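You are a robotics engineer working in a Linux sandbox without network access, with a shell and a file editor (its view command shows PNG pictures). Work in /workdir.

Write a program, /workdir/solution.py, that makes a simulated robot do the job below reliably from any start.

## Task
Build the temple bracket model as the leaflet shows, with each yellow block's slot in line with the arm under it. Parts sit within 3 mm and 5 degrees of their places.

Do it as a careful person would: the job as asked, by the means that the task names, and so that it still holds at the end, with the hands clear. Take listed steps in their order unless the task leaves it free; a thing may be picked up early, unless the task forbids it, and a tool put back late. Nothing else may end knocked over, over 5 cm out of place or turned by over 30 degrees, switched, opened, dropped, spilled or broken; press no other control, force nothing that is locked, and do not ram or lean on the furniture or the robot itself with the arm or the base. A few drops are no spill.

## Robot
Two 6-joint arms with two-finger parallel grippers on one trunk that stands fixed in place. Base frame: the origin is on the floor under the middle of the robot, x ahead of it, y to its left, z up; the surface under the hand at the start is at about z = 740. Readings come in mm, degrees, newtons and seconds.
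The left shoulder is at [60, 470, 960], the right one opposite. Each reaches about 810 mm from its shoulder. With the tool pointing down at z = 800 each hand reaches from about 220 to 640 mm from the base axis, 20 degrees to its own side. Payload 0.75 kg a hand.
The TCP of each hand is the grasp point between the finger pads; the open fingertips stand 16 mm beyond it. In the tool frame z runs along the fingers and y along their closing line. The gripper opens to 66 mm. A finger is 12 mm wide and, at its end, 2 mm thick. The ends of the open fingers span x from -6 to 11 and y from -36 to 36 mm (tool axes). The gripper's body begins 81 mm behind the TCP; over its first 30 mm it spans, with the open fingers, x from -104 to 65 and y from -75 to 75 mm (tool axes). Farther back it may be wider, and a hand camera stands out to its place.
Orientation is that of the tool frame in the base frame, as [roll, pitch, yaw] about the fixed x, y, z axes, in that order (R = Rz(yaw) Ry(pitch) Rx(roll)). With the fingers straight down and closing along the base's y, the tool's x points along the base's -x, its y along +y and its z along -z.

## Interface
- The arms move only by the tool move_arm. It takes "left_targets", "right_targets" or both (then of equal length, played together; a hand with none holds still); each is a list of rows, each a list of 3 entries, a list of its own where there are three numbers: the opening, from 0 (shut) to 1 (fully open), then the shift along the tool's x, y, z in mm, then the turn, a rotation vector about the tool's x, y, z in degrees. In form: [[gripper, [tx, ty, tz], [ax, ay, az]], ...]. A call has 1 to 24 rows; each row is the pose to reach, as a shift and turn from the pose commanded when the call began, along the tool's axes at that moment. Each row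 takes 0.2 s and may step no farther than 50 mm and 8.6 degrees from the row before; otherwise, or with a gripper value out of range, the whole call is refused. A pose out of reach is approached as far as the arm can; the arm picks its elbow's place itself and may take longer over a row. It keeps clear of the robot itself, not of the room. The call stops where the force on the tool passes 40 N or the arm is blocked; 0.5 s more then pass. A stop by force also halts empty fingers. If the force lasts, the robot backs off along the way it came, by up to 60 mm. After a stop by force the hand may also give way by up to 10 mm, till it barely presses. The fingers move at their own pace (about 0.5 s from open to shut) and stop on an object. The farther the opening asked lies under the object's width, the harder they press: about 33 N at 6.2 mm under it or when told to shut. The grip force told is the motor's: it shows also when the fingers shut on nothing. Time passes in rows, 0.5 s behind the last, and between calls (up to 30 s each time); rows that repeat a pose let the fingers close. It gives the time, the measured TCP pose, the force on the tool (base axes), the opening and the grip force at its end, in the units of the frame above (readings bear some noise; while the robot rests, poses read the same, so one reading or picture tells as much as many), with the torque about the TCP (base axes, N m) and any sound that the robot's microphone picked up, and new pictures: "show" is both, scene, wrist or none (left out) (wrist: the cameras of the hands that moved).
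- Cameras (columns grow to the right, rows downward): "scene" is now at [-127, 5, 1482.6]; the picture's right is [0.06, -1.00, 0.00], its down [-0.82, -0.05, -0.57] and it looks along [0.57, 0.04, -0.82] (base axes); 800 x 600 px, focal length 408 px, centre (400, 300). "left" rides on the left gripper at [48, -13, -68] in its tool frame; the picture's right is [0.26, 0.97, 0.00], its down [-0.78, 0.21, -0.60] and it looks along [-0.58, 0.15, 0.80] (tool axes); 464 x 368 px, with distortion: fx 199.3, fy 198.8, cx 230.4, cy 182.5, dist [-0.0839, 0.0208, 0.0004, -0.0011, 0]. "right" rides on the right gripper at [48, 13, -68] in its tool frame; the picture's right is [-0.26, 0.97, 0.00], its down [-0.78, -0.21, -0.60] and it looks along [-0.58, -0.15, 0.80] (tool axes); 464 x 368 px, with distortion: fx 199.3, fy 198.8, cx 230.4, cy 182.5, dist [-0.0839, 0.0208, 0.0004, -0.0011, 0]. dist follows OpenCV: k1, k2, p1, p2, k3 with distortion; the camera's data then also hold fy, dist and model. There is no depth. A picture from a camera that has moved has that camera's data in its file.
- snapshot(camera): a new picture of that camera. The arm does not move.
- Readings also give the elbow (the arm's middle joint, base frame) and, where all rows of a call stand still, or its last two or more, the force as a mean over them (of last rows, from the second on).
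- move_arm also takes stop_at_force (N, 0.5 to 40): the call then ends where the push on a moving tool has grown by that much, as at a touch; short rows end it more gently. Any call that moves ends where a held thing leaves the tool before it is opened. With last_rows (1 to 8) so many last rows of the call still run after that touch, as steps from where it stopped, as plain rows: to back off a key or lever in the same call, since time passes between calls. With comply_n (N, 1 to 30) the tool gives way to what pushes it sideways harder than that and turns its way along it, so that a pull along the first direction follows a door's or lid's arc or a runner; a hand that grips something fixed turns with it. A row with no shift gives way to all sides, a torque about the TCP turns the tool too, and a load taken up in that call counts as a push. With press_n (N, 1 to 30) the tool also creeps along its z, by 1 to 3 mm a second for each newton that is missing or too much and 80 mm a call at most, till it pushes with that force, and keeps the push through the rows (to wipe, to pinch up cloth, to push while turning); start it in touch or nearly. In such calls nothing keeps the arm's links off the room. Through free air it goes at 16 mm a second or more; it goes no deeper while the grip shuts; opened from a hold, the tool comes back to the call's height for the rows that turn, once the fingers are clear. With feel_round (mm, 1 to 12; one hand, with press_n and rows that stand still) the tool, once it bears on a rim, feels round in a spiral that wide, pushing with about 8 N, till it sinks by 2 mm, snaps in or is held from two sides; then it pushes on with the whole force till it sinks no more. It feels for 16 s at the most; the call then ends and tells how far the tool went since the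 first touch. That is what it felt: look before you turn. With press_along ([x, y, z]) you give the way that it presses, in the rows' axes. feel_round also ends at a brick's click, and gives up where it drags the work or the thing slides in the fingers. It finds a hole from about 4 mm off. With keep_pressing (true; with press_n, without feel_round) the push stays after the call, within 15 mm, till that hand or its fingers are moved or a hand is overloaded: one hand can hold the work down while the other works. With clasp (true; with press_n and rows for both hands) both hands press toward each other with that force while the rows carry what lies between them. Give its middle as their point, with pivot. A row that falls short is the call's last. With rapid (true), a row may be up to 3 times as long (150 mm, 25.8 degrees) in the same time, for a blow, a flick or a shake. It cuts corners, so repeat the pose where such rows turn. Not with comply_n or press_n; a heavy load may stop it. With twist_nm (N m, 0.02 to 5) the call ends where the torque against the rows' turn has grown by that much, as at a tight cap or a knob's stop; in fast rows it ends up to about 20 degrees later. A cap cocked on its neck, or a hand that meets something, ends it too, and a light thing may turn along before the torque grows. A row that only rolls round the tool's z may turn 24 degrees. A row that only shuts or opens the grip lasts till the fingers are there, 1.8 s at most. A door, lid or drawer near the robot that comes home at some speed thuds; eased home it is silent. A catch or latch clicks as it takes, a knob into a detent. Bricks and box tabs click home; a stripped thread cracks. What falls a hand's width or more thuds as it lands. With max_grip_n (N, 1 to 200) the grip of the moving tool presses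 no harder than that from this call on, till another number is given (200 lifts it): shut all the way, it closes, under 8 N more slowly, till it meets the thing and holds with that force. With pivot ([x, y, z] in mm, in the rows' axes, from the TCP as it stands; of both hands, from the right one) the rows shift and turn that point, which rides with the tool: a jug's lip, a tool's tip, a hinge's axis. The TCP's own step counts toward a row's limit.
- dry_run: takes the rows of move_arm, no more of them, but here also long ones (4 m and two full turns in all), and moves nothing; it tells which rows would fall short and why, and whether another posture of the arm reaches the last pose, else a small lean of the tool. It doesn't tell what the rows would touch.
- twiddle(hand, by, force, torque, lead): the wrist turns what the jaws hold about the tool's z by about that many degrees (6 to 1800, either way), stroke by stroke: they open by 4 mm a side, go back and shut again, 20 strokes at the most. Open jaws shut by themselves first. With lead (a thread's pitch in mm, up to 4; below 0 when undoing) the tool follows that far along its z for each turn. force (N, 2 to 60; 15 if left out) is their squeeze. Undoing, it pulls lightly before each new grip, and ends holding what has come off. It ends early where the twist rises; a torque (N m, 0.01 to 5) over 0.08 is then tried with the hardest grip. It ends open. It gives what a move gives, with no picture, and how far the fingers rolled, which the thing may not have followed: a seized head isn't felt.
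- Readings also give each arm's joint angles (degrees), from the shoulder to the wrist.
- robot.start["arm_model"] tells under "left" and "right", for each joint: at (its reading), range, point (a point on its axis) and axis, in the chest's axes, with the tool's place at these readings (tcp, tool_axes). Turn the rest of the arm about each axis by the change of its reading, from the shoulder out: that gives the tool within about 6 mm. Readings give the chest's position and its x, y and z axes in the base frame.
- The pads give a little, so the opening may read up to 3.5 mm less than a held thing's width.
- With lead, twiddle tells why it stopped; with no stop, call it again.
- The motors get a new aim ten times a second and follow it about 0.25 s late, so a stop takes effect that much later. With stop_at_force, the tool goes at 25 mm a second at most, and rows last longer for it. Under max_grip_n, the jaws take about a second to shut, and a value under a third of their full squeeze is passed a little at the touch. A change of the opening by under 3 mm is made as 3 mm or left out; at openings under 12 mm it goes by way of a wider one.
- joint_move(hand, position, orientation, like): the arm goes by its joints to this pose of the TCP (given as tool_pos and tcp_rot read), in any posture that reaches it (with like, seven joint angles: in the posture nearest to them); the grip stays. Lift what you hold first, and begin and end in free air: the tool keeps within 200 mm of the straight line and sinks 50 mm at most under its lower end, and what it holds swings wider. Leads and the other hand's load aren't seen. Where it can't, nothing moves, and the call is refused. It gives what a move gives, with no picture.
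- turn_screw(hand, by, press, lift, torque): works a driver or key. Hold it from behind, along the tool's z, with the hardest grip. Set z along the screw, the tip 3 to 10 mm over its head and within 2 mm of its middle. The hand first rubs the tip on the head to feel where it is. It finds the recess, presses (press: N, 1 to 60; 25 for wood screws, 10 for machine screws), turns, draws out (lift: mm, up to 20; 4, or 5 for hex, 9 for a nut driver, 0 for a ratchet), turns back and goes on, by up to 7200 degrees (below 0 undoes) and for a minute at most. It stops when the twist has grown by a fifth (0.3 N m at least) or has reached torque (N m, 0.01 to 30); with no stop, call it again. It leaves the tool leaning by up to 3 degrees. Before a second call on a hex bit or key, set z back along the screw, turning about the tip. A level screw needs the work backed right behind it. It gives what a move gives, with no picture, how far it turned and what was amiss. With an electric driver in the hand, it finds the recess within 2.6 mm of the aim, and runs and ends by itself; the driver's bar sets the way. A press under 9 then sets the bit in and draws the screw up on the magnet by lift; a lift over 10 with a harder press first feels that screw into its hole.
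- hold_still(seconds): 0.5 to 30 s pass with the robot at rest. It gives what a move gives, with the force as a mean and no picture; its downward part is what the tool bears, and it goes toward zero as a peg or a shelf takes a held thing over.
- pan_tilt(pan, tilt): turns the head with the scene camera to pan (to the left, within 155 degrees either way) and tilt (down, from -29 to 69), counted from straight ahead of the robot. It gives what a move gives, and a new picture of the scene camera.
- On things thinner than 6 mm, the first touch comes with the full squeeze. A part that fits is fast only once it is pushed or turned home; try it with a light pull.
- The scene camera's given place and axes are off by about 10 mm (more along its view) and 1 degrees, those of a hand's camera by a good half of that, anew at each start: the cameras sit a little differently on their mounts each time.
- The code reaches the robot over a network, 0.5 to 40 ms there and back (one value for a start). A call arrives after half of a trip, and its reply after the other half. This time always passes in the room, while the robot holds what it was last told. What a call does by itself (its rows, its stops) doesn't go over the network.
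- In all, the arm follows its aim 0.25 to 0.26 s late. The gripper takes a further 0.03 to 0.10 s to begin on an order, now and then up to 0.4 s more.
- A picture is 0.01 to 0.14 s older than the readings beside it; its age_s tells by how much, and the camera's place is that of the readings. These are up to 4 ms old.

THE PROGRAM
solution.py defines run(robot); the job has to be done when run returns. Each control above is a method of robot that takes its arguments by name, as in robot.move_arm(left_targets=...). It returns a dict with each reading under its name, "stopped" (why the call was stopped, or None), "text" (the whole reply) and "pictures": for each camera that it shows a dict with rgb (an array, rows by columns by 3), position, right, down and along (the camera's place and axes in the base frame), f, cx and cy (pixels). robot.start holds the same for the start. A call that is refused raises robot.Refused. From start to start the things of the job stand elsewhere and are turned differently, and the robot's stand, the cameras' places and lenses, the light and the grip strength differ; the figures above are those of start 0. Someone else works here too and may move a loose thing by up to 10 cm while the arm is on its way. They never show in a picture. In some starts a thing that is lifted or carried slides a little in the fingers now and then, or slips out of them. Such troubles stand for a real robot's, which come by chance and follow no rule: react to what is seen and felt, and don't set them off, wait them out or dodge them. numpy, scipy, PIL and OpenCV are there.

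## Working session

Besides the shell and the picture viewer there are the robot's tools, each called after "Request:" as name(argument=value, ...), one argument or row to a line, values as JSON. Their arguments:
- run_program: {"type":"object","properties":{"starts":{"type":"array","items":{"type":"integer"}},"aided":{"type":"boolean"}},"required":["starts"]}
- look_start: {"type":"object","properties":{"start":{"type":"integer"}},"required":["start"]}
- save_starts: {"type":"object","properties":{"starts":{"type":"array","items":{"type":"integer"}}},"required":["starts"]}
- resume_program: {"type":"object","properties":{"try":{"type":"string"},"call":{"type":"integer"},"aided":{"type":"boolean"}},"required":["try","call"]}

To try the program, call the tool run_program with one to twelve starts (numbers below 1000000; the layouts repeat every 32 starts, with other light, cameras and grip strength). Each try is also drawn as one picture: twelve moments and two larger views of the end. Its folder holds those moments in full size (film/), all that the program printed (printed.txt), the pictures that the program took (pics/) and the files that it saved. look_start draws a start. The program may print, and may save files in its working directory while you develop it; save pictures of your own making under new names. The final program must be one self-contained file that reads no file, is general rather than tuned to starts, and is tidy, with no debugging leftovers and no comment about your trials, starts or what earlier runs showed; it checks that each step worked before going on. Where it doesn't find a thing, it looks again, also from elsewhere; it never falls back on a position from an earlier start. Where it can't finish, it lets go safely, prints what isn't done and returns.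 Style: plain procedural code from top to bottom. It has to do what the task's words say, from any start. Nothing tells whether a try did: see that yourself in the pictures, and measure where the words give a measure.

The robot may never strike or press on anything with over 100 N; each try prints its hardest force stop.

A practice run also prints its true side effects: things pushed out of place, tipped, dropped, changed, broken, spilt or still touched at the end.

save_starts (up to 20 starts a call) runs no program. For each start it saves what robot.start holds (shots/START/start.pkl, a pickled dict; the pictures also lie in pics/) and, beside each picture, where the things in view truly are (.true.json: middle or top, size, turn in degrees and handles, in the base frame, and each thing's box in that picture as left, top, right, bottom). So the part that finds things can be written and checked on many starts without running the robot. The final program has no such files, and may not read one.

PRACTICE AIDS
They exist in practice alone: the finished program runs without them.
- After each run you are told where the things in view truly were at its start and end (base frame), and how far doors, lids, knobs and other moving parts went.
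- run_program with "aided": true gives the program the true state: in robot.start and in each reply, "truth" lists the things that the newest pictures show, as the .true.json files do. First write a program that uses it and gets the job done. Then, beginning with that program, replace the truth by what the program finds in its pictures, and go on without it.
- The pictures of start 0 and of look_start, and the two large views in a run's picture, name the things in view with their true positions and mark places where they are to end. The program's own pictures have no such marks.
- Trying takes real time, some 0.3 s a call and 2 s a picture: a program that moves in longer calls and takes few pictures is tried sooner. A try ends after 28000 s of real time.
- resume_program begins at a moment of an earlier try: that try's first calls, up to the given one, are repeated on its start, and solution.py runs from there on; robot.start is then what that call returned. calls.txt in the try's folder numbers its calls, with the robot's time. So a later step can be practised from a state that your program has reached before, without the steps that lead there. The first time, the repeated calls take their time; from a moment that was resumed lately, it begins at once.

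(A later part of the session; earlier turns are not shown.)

```bash
cd /workdir && ls -la . src dev runs && cat src/p0.py
```

```text
.:
total 36
drwxr-xr-x  8 agent agent 4096 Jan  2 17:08 .
drwxr-xr-x 22 root  root  4096 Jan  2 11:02 ..
drwxr-xr-x  2 agent agent 4096 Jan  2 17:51 dev
drwxr-xr-x  2 agent agent 4096 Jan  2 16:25 pics
drwxr-xr-x 23 agent agent 4096 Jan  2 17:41 runs
drwxr-xr-x 22 agent agent 4096 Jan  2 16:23 shots
-rw-r--r--  1 agent agent 3242 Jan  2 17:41 solution.py
drwxr-xr-x  2 agent agent 4096 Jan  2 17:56 src
drwxr-xr-x  3 agent agent 4096 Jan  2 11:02 start0

dev:
total 478232
drwxr-xr-x 2 agent agent      4096 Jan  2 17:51 .
drwxr-xr-x 8 agent agent      4096 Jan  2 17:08 ..
-rw-r--r-- 1 agent agent      1892 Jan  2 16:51 cad.py
-rw-r--r-- 1 agent agent      2685 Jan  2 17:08 e1.py
-rw-r--r-- 1 agent agent      3242 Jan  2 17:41 e2.py
-rw-r--r-- 1 agent agent      2725 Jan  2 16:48 head0.py
-rw-r--r-- 1 agent agent       996 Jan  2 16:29 kin.py
-rw-r--r-- 1 agent agent       561 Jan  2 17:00 m2.py
-rw-r--r-- 1 agent agent       801 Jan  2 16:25 mont.py
-rw-r--r-- 1 agent agent       564 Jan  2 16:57 par.json
-rw-r--r-- 1 agent agent      1348 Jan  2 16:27 t1.py
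-rw-r--r-- 1 agent agent       992 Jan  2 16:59 t10.py
-rw-r--r-- 1 agent agent       565 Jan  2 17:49 t11.py
-rw-r--r-- 1 agent agent       319 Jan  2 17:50 t12.py
-rw-r--r-- 1 agent agent       934 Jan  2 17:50 t13.py
-rw-r--r-- 1 agent agent       999 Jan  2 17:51 t14.py
-rw-r--r-- 1 agent agent       717 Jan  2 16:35 t2.py
-rw-r--r-- 1 agent agent      1248 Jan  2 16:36 t3.py
-rw-r--r-- 1 agent agent      1785 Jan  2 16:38 t4.py
-rw-r--r-- 1 agent agent      1648 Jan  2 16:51 t5.py
-rw-r--r-- 1 agent agent       483 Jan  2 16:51 t6.py
-rw-r--r-- 1 agent agent      2362 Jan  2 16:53 t7.py
-rw-r--r-- 1 agent agent      1079 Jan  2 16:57 t8.py
-rw-r--r-- 1 agent agent      2750 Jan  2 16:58 t9.py
-rw-r--r-- 1 agent agent      9686 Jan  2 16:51 v0.py
-rw-r--r-- 1 agent agent 489594303 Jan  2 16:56 views.pkl

runs:
total 92
drwxr-xr-x 23 agent agent 4096 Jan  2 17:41 .
drwxr-xr-x  8 agent agent 4096 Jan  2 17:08 ..
drwxr-xr-x  3 agent agent 4096 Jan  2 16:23 002_start1
drwxr-xr-x  4 agent agent 4096 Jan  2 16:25 003_start0
drwxr-xr-x  4 agent agent 4096 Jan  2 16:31 004_start0
drwxr-xr-x  4 agent agent 4096 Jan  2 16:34 005_start0
drwxr-xr-x  4 agent agent 4096 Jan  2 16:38 006_start0
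drwxr-xr-x  4 agent agent 4096 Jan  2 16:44 007_start0
drwxr-xr-x  4 agent agent 4096 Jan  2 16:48 008_start0
drwxr-xr-x  4 agent agent 4096 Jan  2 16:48 008_start1
drwxr-xr-x  4 agent agent 4096 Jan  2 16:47 008_start12
drwxr-xr-x  4 agent agent 4096 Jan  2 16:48 008_start13
drwxr-xr-x  4 agent agent 4096 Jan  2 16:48 008_start16
drwxr-xr-x  4 agent agent 4096 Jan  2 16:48 008_start18
drwxr-xr-x  4 agent agent 4096 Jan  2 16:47 008_start19
drwxr-xr-x  4 agent agent 4096 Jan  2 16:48 008_start2
drwxr-xr-x  4 agent agent 4096 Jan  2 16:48 008_start4
drwxr-xr-x  4 agent agent 4096 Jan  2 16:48 008_start7
drwxr-xr-x  4 agent agent 4096 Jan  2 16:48 008_start8
drwxr-xr-x  4 agent agent 4096 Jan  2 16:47 008_start9
drwxr-xr-x  4 agent agent 4096 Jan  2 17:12 009_start0
drwxr-xr-x  4 agent agent 4096 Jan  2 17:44 010_start1
drwxr-xr-x  4 agent agent 4096 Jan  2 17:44 010_start2

src:
total 40
drwxr-xr-x 2 agent agent  4096 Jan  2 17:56 .
drwxr-xr-x 8 agent agent  4096 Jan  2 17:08 ..
-rw-r--r-- 1 agent agent 11366 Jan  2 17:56 p0.py
-rw-r--r-- 1 agent agent 17237 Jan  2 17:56 p1.py
"""Builds the temple bracket model with two arms.

The program keeps a map of solids (WORLD): the parts, the base, the leaflet and the two hands. Every picture
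of a hand camera is explained by fitting the edges of these solids, which also tells where the hands truly
are. Lengths are in mm, angles in degrees, and a pose is a 4 x 4 matrix.
"""
import itertools

import cv2
import numpy as np
from scipy.linalg import block_diag
from scipy.spatial import ConvexHull
from scipy.spatial.transform import Rotation

TABLE = 740.0
HANDS = ('left', 'right')
WORLD = {}


# ---------------------------------------------------------------- poses

def pose(shift=(0, 0, 0), turn=(0, 0, 0)):
    """A pose from a shift and a rotation vector or matrix."""
    T = np.eye(4)
    T[:3, 3] = shift
    T[:3, :3] = cv2.Rodrigues(np.radians(np.array(turn, float)))[0] if np.ndim(turn) == 1 else turn
    return T


def yawed(angle):
    return pose(turn=(0, 0, angle))


def pitched(angle):
    return pose(turn=(0, angle, 0))


def raised(T, height):
    return pose((0, 0, height)) @ T


def inverse(T):
    return pose(-T[:3, :3].T @ T[:3, 3], T[:3, :3].T)


def apply(T, points):
    return np.asarray(points, float) @ T[:3, :3].T + T[:3, 3]


def as_vector(T):
    return np.r_[T[:3, 3], Rotation.from_matrix(T[:3, :3]).as_rotvec(degrees=True)]


def as_pose(vector):
    return pose(vector[:3], vector[3:])


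def length(vector):
    return np.linalg.norm(vector, axis=-1)


# ---------------------------------------------------------------- shapes, each a union of convex pieces

def loft(*levels):
    """Corners of rectangles, each given as (z, half width) or as (z, x from, x to, y from, y to)."""
    corners = []
    for z, *sides in levels:
        x0, x1, y0, y1 = sides if len(sides) == 4 else (-sides[0], sides[0]) * 2
        corners += [(x0, y0, z), (x1, y0, z), (x1, y1, z), (x0, y1, z)]
    return np.array(corners, float)


def box(x0, x1, y0, y1, z0, z1):
    return loft((z0, x0, x1, y0, y1), (z1, x0, x1, y0, y1))


def around(piece, count):
    return [apply(yawed(360 / count * k), piece) for k in range(count)]


def plate(half, radius, height):
    corner = [(half - radius * (1 - np.cos(a)), half - radius * (1 - np.sin(a)), z)
              for a in (0, np.pi / 4, np.pi / 2) for z in (0, height)]
    return np.vstack(around(corner, 4))


def arm_pieces(half, notch_on_top):
    notch = [(9.65, 20), (8.35, 18.7), (8.35, 0)] if notch_on_top else [(8.35, 20), (8.35, 1.3), (9.65, 0)]
    side = [(half - 23.3, 0), (half - 13.7, 1.3), (half - 5.7, 4.4), (half, 11), (half, 20)] + notch
    wing = np.array([(x, y, z) for y in (-8, 8) for x, z in side])
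    peg = loft((20, 3.5), (24.7, 3.5), (26, 2.2)) + (half - 12, 0, 0)
    return around(wing, 2) + around(peg, 2) + [box(-8.35, 8.35, -8, 8, *((0, 10) if notch_on_top else (10, 20)))]


def solid(pieces, colour=None, pitch=1.2):
    """Face planes and sample points along the edges of a shape."""
    planes, points, along, normals = [], [], [], []
    for corners in pieces:
        faces = ConvexHull(corners).equations
        faces = faces[np.unique(faces.round(4) + 0.0, axis=0, return_index=True)[1]]
        planes.append(faces)
        touches = abs(corners @ faces[:, :3].T + faces[:, 3]) < 1e-3
        for i, j in itertools.combinations(range(len(corners)), 2):
            shared = faces[touches[i] & touches[j], :3]
            if len(shared) >= 2:
                edge = corners[j] - corners[i]
                count = int(np.ceil(length(edge) / pitch))
                points += [corners[i] + edge * (k + 0.5) / count for k in range(count)]
                along += [edge / length(edge)] * count
                normals += [shared[:2]] * count
    corners = np.vstack(pieces)
    low, high = corners.min(0), corners.max(0)
    return dict(pieces=pieces, colour=colour, planes=planes, points=np.array(points), along=np.array(along),
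                normals=np.array(normals), rank=np.arange(len(points)) * 0.618 % 1, low=low, high=high,
                skin=np.vstack([corners, points[::4]]), middle=(low + high) / 2, radius=length(high - low) / 2)


BASE_TOP, COLUMN_FOOT, COLUMN_TOP = 24.0, 17.0, 77.0
ARM_HALVES = {'short': 52, 'middle': 84, 'long': 116}
FINGERTIP = np.array([(-2.6, 0, 16), (7.3, 0, 16), (-2.6, 1.8, 16), (7.3, 1.8, 16),
                      (-19.2, 4.6, -30), (14.0, 4.6, -30), (-19.2, 22.2, -30), (16.4, 22.2, -30)])
FINGER_ROOT = loft((-30, -19.2, 17, 4.6, 23), (-40, -23, 19.5, 5.5, 28), (-81, -34, 19.5, 9, 30))
SHAPES = {
    'base': solid([plate(50, 5, 7), loft((7, 29.2), (BASE_TOP, 23.8))], 'grey'),
    'holder': solid([plate(28, 4, 5), loft((5, 18), (22, 15))], 'grey'),
    'column': solid([loft((0, 9), (1.5, 10.5), (COLUMN_FOOT, 10.5)),
                     np.vstack(around([(18, 0, COLUMN_FOOT), (17, 0, COLUMN_TOP)], 32)),
                     loft((COLUMN_TOP, 7.5), (86.5, 7.5), (88, 6))], 'red'),
    'capital': solid([loft((0, 17), (12, 24), (17, 24))] + around(
        loft((17, 8.35, 24, 8.35, 24), (27.5, 8.35, 24, 8.35, 24), (29, 9.85, 24, 9.85, 24)), 4), 'orange'),
    'block': solid([loft((0, 10.5), (6.5, 14), (10, 14))] + around(
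        loft((10, -14, 14, 8.35, 14), (16.5, -14, 14, 8.35, 14), (18, -14, 14, 9.85, 14)), 2), 'yellow'),
    **{f'{size} {colour}': solid(arm_pieces(half, colour == 'blue'), colour)
       for size, half in ARM_HALVES.items() for colour in ('blue', 'green')},
    'leaflet': solid([loft((0, -8, 190, -220, 220), (6, -8, 190, -220, 220), (265, 143, 160, -220, 220))], pitch=3),
    'table': solid([box(100, 1100, -800, 800, -30, 0)], pitch=100),
    'finger +': solid([FINGERTIP, FINGER_ROOT], pitch=0.8),
    'finger -': solid([FINGERTIP * (1, -1, 1), FINGER_ROOT * (1, -1, 1)], pitch=0.8),
    'palm': solid([box(-42, 36, -80, 80, -135, -77), box(-113, -42, -28, 28, -155, -77),
                   box(-35, 35, -42, 42, -230, -135)], pitch=2.5),
    'camera': solid([box(-16, 16, -16, 16, -30, 3)], pitch=1.5),
    'forearm': solid([box(-32, 32, -32, 32, -300, 0)], pitch=3),
}


def gap(movers, obstacles, enough):
    """The least distance between two lists of (shape, pose), or `enough` where it is larger."""
    middles = np.array([apply(T, shape['middle']) for shape, T in obstacles])
    radii = np.array([shape['radius'] for shape, _ in obstacles])
    least = enough
    for mover, where in movers:
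        apart = length(middles - apply(where, mover['middle'])) - radii - mover['radius']
        for obstacle, T in itertools.compress(obstacles, apart < least):
            between = inverse(T) @ where
            for one, other, M in ((mover, obstacle, between), (obstacle, mover, inverse(between))):
                points = apply(M, one['skin'])
                points = points[((points > other['low'] - least) & (points < other['high'] + least)).all(1)]
                if len(points):
                    least = min(least, *((points @ f[:, :3].T + f[:, 3]).max(1).min() for f in other['planes']))
                if least < 0:
                    return least
    return least


# ---------------------------------------------------------------- the arms' geometry

UPPER_ARM, FOREARM, WRIST = 305.9, 300.0, 199.8
JOINT_LOW = np.array([-170, -85, 15, -165, 10, -168])
JOINT_HIGH = np.array([170, 79.5, 155, 165, 121, 168])
DOWN = pitched(180)


def forearm_pose(hand, joints):
    return (pose(WORLD[hand]['shoulder'], (0, 0, joints[0])) @ pitched(joints[1])
            @ pose((0, 0, UPPER_ARM), (0, joints[2], 0)) @ pose((0, 0, FOREARM), (0, 0, joints[3])))


def forward(hand, joints):
    """The tool's pose at these joint angles, as the robot reads it."""
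    return forearm_pose(hand, joints) @ pitched(joints[4]) @ pose((0, 0, WRIST), (0, 0, joints[5]))


def backward(hand, T):
    """The joint angles for a read pose; out of reach, the elbow comes out straight."""
    wrist = apply(T, (0, 0, -WRIST)) - WORLD[hand]['shoulder']
    bend = np.arccos(np.clip((wrist @ wrist - UPPER_ARM ** 2 - FOREARM ** 2) / (2 * UPPER_ARM * FOREARM), -1, 1))
    lean = (np.arctan2(length(wrist[:2]), wrist[2])
            - np.arctan2(FOREARM * np.sin(bend), UPPER_ARM + FOREARM * np.cos(bend)))
    waist, lean, bend = np.degrees([np.arctan2(wrist[1], wrist[0]), lean, bend])
    M = (yawed(waist) @ pitched(lean + bend))[:3, :3].T @ T[:3, :3]
    last = np.arctan2(M[1, 2], M[0, 2]), np.arccos(np.clip(M[2, 2], -1, 1)), np.arctan2(M[2, 1], -M[2, 0])
    return np.r_[waist, lean, bend, np.degrees(last)]


def true_tool(hand, joints, offset=0):
    """Where the tool truly is. An arm's 15 errors: six at its joints, three at its shoulder, six at its tool."""
    error = WORLD[hand]['error'] + offset
    return pose(error[6:9]) @ forward(hand, joints + error[:6]) @ as_pose(error[9:])


def joints_for(hand, T):
    """The joint readings at which the tool is truly at T."""
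    error = WORLD[hand]['error']
    return backward(hand, pose(-error[6:9]) @ T @ inverse(as_pose(error[9:]))) - error[:6]


def strain(hand, T):
    """How awkward a tool pose is for an arm; infinite where it can't be reached."""
    joints = joints_for(hand, T)
    room = np.minimum(joints - JOINT_LOW, JOINT_HIGH - joints)
    if room.min() < 0:
        return np.inf
    return (np.maximum(0, 1 - room / (20, 8, 25, 120, 25, 40)) ** 2).sum()


# ---------------------------------------------------------------- the map

def add_thing(kind, on, home, play, name=None):
    """Enters a thing that rests at pose `home` on another one (None: the table), give or take `play`."""
    name = name or next(n for n in (f'{kind} {k}' for k in itertools.count(1)) if n not in WORLD)
    WORLD[name] = dict(kind=kind, shape=SHAPES[kind], on=on, home=home, offset=np.zeros(6),
                       doubt=np.diag(np.square(play) + 1e-6))
    return name


def table_play(T, shift, turn):
    upright = abs(T[2, :3]).round()
    return np.r_[shift * (1 - upright) + 0.15, turn * upright + 0.15]


def pose_of(name, extra=0):
    if name is None:
        return np.eye(4)
    thing = WORLD[name]
    if name in HANDS:
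        return true_tool(name, thing['joints'], thing['offset'] + extra)
    return pose_of(thing['on']) @ thing['home'] @ as_pose(thing['offset'] + extra)


def lineage(name):
    """A thing and all that carries it."""
    return [] if name is None else [name] + lineage(WORLD[name]['on'])


def things():
    return [name for name in WORLD if name not in HANDS]


def held_by(hand):
    return [name for name in things() if WORLD[name]['on'] == hand]


def loose_parts():
    return [name for name in things() if WORLD[name]['on'] is None and WORLD[name]['kind'] in GRIPS]


def bodies_of(names):
    return [(WORLD[name]['shape'], pose_of(name)) for name in names]


def hand_bodies(hand, T=None, width=None):
    """Fingers, palm, forearm and camera with the tool at T (left out: as they are now)."""
    T = pose_of(hand) if T is None else T
    width = WORLD[hand]['width'] if width is None else width
    joints = joints_for(hand, T)
    forearm = T @ inverse(forward(hand, joints)) @ forearm_pose(hand, joints)
    return [(SHAPES['finger +'], T @ pose((0, width / 2, 0))), (SHAPES['finger -'], T @ pose((0, -width / 2, 0))),
            (SHAPES['palm'], T), (SHAPES['forearm'], forearm), (SHAPES['camera'], T @ WORLD[hand]['mount'])]


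def other_hand(hand):
    return HANDS[1 - HANDS.index(hand)]
```

```bash
cd /workdir && cat src/p1.py
```

```text
# ---------------------------------------------------------------- pictures

COLOURS = ['yellow', 'orange', 'red', 'green', 'blue', 'grey', 'dark', None]


def given_camera(picture):
    axes = Rotation.from_matrix(np.c_[picture['right'], picture['down'], picture['along']]).as_matrix()
    return pose(picture['position'], axes)


def camera_of(picture):
    hand = picture['camera']
    return pose_of(hand) @ WORLD[hand]['mount'] if hand in HANDS else given_camera(picture)


def project(picture, points):
    """Pixels of points given in the camera's frame."""
    x, y = (points[..., k] / np.maximum(points[..., 2], 1) for k in (0, 1))
    k1, k2, p1, p2 = picture['dist'][:4]
    r = np.minimum(x * x + y * y, 3)
    scale = 1 + k1 * r + k2 * r * r
    return np.stack([(x * scale + 2 * p1 * x * y + p2 * (r + 2 * x * x)) * picture['f'] + picture['cx'],
                     (y * scale + 2 * p2 * x * y + p1 * (r + 2 * y * y)) * picture['fy'] + picture['cy']], -1)


def rays(picture, pixels):
    matrix = np.array([[picture['f'], 0, picture['cx']], [0, picture['fy'], picture['cy']], [0, 0, 1]], float)
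    flat = cv2.undistortPoints(np.array(pixels, float).reshape(-1, 1, 2), matrix, np.array(picture['dist']))[:, 0]
    return np.c_[flat, np.ones(len(flat))]


def on_level(picture, pixel, z):
    """The point at height z that a pixel shows."""
    camera = camera_of(picture)
    ray = camera[:3, :3] @ rays(picture, [pixel])[0]
    return camera[:3, 3] + ray * (z - camera[2, 3]) / min(ray[2], -1e-3)


def sample(image, pixels):
    return cv2.remap(image, pixels[..., 0].astype('f4'), pixels[..., 1].astype('f4'), cv2.INTER_LINEAR,
                     borderMode=cv2.BORDER_REPLICATE)


def prepared(picture, camera):
    """Adds to a picture how well each pixel matches each of the COLOURS, from 0 to 1."""
    def above(value, limit, width=0.08):
        return np.clip((value - limit) / width + 0.5, 0, 1)

    image = picture['rgb'].astype('f4')
    r, g, b = cv2.split(cv2.GaussianBlur(image, (0, 0), 0.7))
    bright = np.maximum(np.maximum(r, g), b) + 10
    red, warm = (r - g) / bright, (g - b) / bright
    matches = [above(warm, 0.40) * above(red, -0.05) * above(-red, -0.36),
               above(red, 0.32) * above(warm, 0.12) * above(-warm, -0.46),
               above(red, 0.30) * above(-warm, -0.15),
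               above(-red, 0.09) * above(warm, 0.02),
               above(-warm, 0.13),
               above(-red - warm, -0.24) * above(red, -0.12) * above(warm, -0.13),
               above(-bright / np.median(bright[:130]), -0.62, 0.15),
               np.zeros_like(bright)]
    return {'fy': picture['f'], 'dist': np.zeros(5), **picture, 'camera': camera, 'image': image,
            'matches': np.array(matches, 'f4')}


def snapshot(robot, camera):
    return prepared(robot.snapshot(camera=camera)['pictures'][camera], camera)


def seen_bodies(picture, first=()):
    """All bodies in the camera's frame, those of the named things first."""
    names = list(first) + [name for name in things() if name not in first]
    bodies = bodies_of(names)
    for hand in HANDS:
        if hand != picture['camera']:
            bodies += hand_bodies(hand)
        elif 'fingertips' not in names:
            bodies += hand_bodies(hand)[:2]
    to_camera = inverse(camera_of(picture))
    return [(shape, to_camera @ T) for shape, T in bodies]


def cast(bodies, directions):
    """Depth, body number and face normal of what each ray meets first."""
    depth, who = np.full(len(directions), 1e4), np.full(len(directions), -1)
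    normal = np.zeros((len(directions), 3))
    unit = directions / length(directions)[:, None]
    for number, (shape, T) in enumerate(bodies):
        middle = apply(T, shape['middle'])
        beside = middle @ middle - shape['radius'] ** 2
        near = np.nonzero(unit @ middle > np.sqrt(beside))[0] if beside > 0 else np.arange(len(unit))
        origin, local = inverse(T)[:3, 3], T[:3, :3].T @ directions[near].T + 1e-9
        low, high = (shape['low'] - origin)[:, None] / local, (shape['high'] - origin)[:, None] / local
        inside = np.minimum(low, high).max(0) < np.maximum(low, high).min(0)
        near, local = near[inside], local[:, inside]
        for faces in shape['planes'] if len(near) else ():
            rate = faces[:, :3] @ local
            meets = -(faces[:, :3] @ origin + faces[:, 3])[:, None] / rate
            entries = np.where(rate < 0, meets, -1e9)
            entry = entries.max(0)
            hit = (entry < np.where(rate > 0, meets, 1e9).min(0)) & (entry > 1) & (entry < depth[near])
            depth[near[hit]], who[near[hit]] = entry[hit], number
            normal[near[hit]] = faces[entries[:, hit].argmax(0), :3] @ T[:3, :3].T
    return depth, who, normal


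def silhouette(picture, shape, T):
    """A mask of the shape at pose T in the camera's frame."""
    mask = np.zeros(picture['image'].shape[:2], 'u1')
    for piece in shape['pieces']:
        outline = cv2.convexHull(project(picture, apply(T, piece)).clip(-4000, 4000).astype('f4'))
        cv2.fillConvexPoly(mask, (outline * 16).astype('i4'), 1, shift=4)
    return mask


def visible_edges(picture, bodies, count):
    """Points on the edges of the first `count` bodies that the picture should show, with the colours beside them."""
    rows, columns = picture['image'].shape[:2]
    samples = []
    for number, (shape, T) in enumerate(bodies[:count]):
        facing = (shape['normals'] * (inverse(T)[:3, 3] - shape['points'])[:, None]).sum(2) > 0
        sharp = shape['normals'].prod(1).sum(1) < 0.9
        points, along = apply(T, shape['points']), shape['along'] @ T[:3, :3].T
        depth = np.maximum(points[:, 2:], 1)
        tangent = (along - points / depth * along[:, 2:])[:, :2]
        u, v = project(picture, points).T
        keep = (((facing[:, 0] != facing[:, 1]) | (sharp & facing[:, 0]))
                & (shape['rank'] * depth[:, 0] < 100 * length(tangent)) & (depth[:, 0] > 20)
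                & (u > 3) & (u < columns - 4) & (v > 3) & (v < rows - 4))
        samples.append(np.c_[points, along, tangent, np.full(len(points), number)][keep])
    points, along, tangent, owner = np.split(np.vstack(samples), (3, 6, 8), 1)
    owner = owner[:, 0].astype(int)
    across = np.c_[-tangent[:, 1], tangent[:, 0], 0 * owner] / length(tangent)[:, None] / picture['f']
    beside = np.vstack([points / points[:, 2:] + pixels * across for pixels in (-0.03, 0.03, -2.2, 2.2)])
    depth, who, normal = (a.reshape((4, len(points)) + a.shape[1:]) for a in cast(bodies, beside))
    behind = depth[:2] - points[:, 2]
    real = ((behind.min(0) > -0.4) & ((abs(behind) < 0.6) & (who[:2] == owner)).any(0)
            & ((who[0] != who[1]) | ((normal[0] * normal[1]).sum(1) < 0.9) | (behind.max(0) > 2)))
    colour = np.array([COLOURS.index(shape['colour']) for shape, _ in bodies] + [len(COLOURS) - 1])[who]
    outline = (colour[0] != colour[1]) & (colour[2:] == colour[:2]).all(0)
    plain = ((who[2:] == who[:2]) & (((normal[2:] * normal[:2]).sum(2) > 0.9) | (who[:2] < 0))).all(0)
    keep = real & (outline | plain)
    return points[keep], along[keep], owner[keep], colour[:2, keep], outline[keep]


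def find_edges(picture, pixels, across, colour, outline, reach):
    """How far across each expected edge the picture has a fitting one, and how clear that is."""
    steps = np.arange(-reach - 3, reach + 3.01, 0.5)
    line = pixels[:, None] + steps[None, :, None] * across[:, None]
    sideways = across[:, None, ::-1] * (1, -1)
    profile = sum(sample(picture['image'], line + k * sideways) for k in (-1.3, 0, 1.3)) / 3
    slope = length(profile[:, 7:-5] - profile[:, 5:-7] + profile[:, 8:-4] - profile[:, 4:-8]) / 2
    steps = steps[6:-6]
    match = np.zeros((2,) + line.shape[:2], 'f4')
    for side in (0, 1):
        for number in np.unique(colour[side]):
            match[side, colour[side] == number] = sample(picture['matches'][number], line[colour[side] == number])
    before, after = match[:, :, 2:-10], match[:, :, 10:-2]
    unknown = (colour == len(COLOURS) - 1)[:, :, None]
    border = (np.where(unknown[0], 1, before[0] * (1 - 0.8 * after[0]))
              * np.where(unknown[1], 1, after[1] * (1 - 0.8 * before[1])))
    fitting = np.where(outline[:, None], border, before[0] * after[1])
    peak = np.pad((slope[:, 1:-1] >= slope[:, 2:]) & (slope[:, 1:-1] > slope[:, :-2]), ((0, 0), (1, 1)))
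    score = peak * fitting * slope / (slope + 25) * np.exp(-0.7 * (steps / reach) ** 2)
    each, best = np.arange(len(pixels)), score.argmax(1).clip(1, len(steps) - 2)
    a, b, c = (slope[each, best + k] for k in (-1, 0, 1))
    offset = steps[best] + np.clip(0.25 * (a - c) / np.minimum(a - 2 * b + c, -1e-6), -0.3, 0.3)
    return offset, (score.max(1) > 0) * fitting[each, best] * b * b / (b * b + 14 ** 2)


def coarse_shift(picture, names, reach=48, step=3):
    """By how many pixels the named things have to slide to cover their colours best."""
    rows, columns = picture['image'].shape[:2]
    grid = np.stack(np.meshgrid(np.arange(0, columns, step), np.arange(0, rows, step)), -1)
    bodies = seen_bodies(picture, names)
    directions = rays(picture, grid)
    who = cast(bodies[:len(names)], directions)[1].reshape(grid.shape[:2])
    fingers = [body for body in bodies if body[0] is SHAPES['finger +'] or body[0] is SHAPES['finger -']]
    hidden = cast(fingers, directions)[1].reshape(grid.shape[:2]) >= 0
    margin = reach // step
    total = -0.1 * (who >= 0).sum() * (np.mgrid[-margin:margin + 1, -margin:margin + 1] ** 2).sum(0) / margin ** 2
    for colour in {shape['colour'] for shape, _ in bodies[:len(names)]}:
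        mask = np.isin(who, [k for k in range(len(names)) if bodies[k][0]['colour'] == colour]).astype('f4')
        match = np.where(hidden, 0.4, picture['matches'][COLOURS.index(colour)][::step, ::step]).astype('f4')
        total += cv2.matchTemplate(np.pad(match, margin, constant_values=0.4),
                                   1.6 * mask - 0.6 * cv2.dilate(mask, np.ones((5, 5))), cv2.TM_CCORR)
    return step * (np.array(np.unravel_index(total.argmax(), total.shape))[::-1] - margin)


# ---------------------------------------------------------------- fitting the map to pictures

def edge_terms(picture, names, reach, slid):
    """For each named thing: how its edges' pixels follow its motion, how far they are off, and their weights."""
    points, along, owner, colour, outline = visible_edges(picture, seen_bodies(picture, names), len(names))
    if not len(points):
        return []
    pixels = project(picture, points)
    tangent = project(picture, points + 0.05 * along) - pixels
    across = tangent[:, ::-1] * (-1, 1) / length(tangent)[:, None]
    if slid:
        offset = np.isin(owner, [names.index(name) for name in slid]) * (across @ coarse_shift(picture, slid))
        weight = np.isin(owner, [names.index(name) for name in slid]) * 1.0
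    else:
        offset, weight = find_edges(picture, pixels, across, colour, outline, reach)
    camera = camera_of(picture)
    rate = np.stack([((project(picture, points + 0.02 * axis) - pixels) * across).sum(1) / 0.02
                     for axis in np.eye(3)], 1) @ camera[:3, :3].T
    rate = np.c_[rate, np.radians(np.cross(apply(camera, points), rate))]
    weight = weight * (outline | (reach <= 3))
    return [(name, picture['camera'], rate[mine], offset[mine], weight[mine], outline[mine])
            for name, mine in zip(names, owner == np.arange(len(names))[:, None]) if mine.any()]


def adjust(pictures, names, reaches, slid=()):
    """Shifts the named things, what carries them and the hands till their edges lie on those in the pictures.

    With `slid`, the first round slides those things onto their colours. It returns for each thing how many
    outline points were expected, which share of them was found and the weight of all edges that agree, and
    for each hand the doubt that is left.
    """
    nodes = list(dict.fromkeys(n for name in [p['camera'] for p in pictures] + names for n in lineage(name)))
    sizes = [len(WORLD[name]['offset']) for name in nodes]
    span = {name: slice(end - size, end) for name, size, end in zip(nodes, sizes, np.cumsum(sizes))}
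    motion = {name: np.zeros((6, sum(sizes))) for name in nodes}
    for name, size in zip(nodes, sizes):
        back = inverse(pose_of(name))
        own = np.array([as_vector(pose_of(name, 0.01 * unit) @ back) / 0.01 for unit in np.eye(size)]).T
        for rider in nodes:
            if name in lineage(rider):
                motion[rider][:, span[name]] = own
    prior = block_diag(*[np.linalg.inv(WORLD[name]['doubt']) for name in nodes])
    for reach in reaches:
        terms = [term for picture in pictures for term in edge_terms(picture, names, reach, slid)]
        offsets = np.concatenate([WORLD[name]['offset'] for name in nodes])
        step = np.zeros(len(offsets))
        for narrowing in (3, 4.5, 6, 7.5):
            scale = max(0.4, reach / narrowing)
            stiffness, pull = prior.copy(), -prior @ offsets
            for name, camera, rate, offset, weight, _ in terms:
                A = motion[name] - motion[camera]
                miss = 0 if slid else offset - rate @ (A @ step)
                weighted = rate.T * (0.2 * weight / scale ** 2 / (1 + (miss / scale) ** 2) ** 1.5)
                stiffness += A.T @ (weighted @ rate) @ A
                pull += A.T @ (weighted @ offset)
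            step = np.linalg.solve(stiffness, pull)
        for name in nodes:
            WORLD[name]['offset'] = WORLD[name]['offset'] + step[span[name]]
        slid = ()
    tally = {name: np.zeros(3) for name in names}
    for name, camera, rate, offset, weight, outline in terms:
        close = abs(offset - rate @ ((motion[name] - motion[camera]) @ step)) < 0.9
        tally[name] += outline.sum(), (outline & close & (weight > 0.08)).sum(), weight[close].sum()
    doubt = np.linalg.inv(stiffness)
    return ({name: dict(expected=n, share=found / max(n, 1), support=total) for name, (n, found, total) in tally.items()},
            {name: doubt[span[name], span[name]] for name in nodes if name in HANDS})


def offsets_now():
    return {name: thing['offset'].copy() for name, thing in WORLD.items()}


def restore(offsets):
    for name in offsets.keys() & WORLD.keys():
        WORLD[name]['offset'] = offsets[name].copy()


def in_view(pictures):
    """The coloured things whose middle is near enough to one of the cameras and in front of it."""
    cameras = [inverse(camera_of(picture)) for picture in pictures]
    names = []
    for name in things():
        shape = WORLD[name]['shape']
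        middles = [apply(camera @ pose_of(name), shape['middle']) for camera in cameras]
        if shape['colour'] and any(length(m) < 450 and m[2] + shape['radius'] > 0.55 * length(m) for m in middles):
            names.append(name)
    return names


def agrees(report, name, share=0.6):
    return name in report and report[name]['expected'] >= 12 and report[name]['share'] >= share


def explain(pictures, groups):
    """Fits all that is in view. Where a group of things doesn't agree with the pictures, it searches wider."""
    names = list(dict.fromkeys(in_view(pictures) + [name for group in groups for name in group]))
    if not names:
        return {}
    kept = offsets_now()
    report, doubts = adjust(pictures, names, (9, 5, 3, 2))
    for group in groups:
        expected, found = np.sum([np.array([1, report[n]['share']]) * report[n]['expected'] for n in group], 0)
        if found < 0.7 * expected:
            first = offsets_now()
            restore(kept)
            second = adjust(pictures, names, (6, 12, 8, 5, 3, 2), group)
            if sum(r['support'] for r in second[0].values()) > sum(r['support'] for r in report.values()):
                report, doubts = second
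            else:
                restore(first)
    for hand, doubt in doubts.items():
        state = WORLD[hand]
        state.update(error=state['error'] + state['offset'], offset=np.zeros(15),
                     doubt=doubt + np.diag(np.r_[np.zeros(9), 0.1 * TOOL_PLAY ** 2]))
    for name in names:
        thing = WORLD[name]
        if thing['on'] is None or thing['on'] in HANDS:
            if report[name]['share'] > 0.4:
                thing['home'] = thing['home'] @ as_pose(thing['offset'])
            thing['offset'] = np.zeros(6)
            if thing['on'] is None:
                thing['home'] = levelled(thing['shape'], thing['home'])
    return report


def aligned(T, axis):
    """T, turned just enough for the nearest of its own axes to lie along the given axis of its frame."""
    nearest = abs(T[axis, :3]).argmax()
    cross = np.cross(T[:3, nearest] * np.sign(T[axis, nearest]), np.eye(3)[axis])
    turn = cross * np.degrees(np.arcsin(length(cross))) / max(length(cross), 1e-9)
    return pose(T[:3, 3], pose(turn=turn)[:3, :3] @ T[:3, :3])


def levelled(shape, T):
    """T with the shape lying flat on the table."""
    T = aligned(T, 2)
    return raised(T, TABLE - apply(T, shape['skin'])[:, 2].min())


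def look(robot, hands, groups=()):
    pictures = [snapshot(robot, hand) for hand in hands]
    return pictures, explain(pictures, groups)
```

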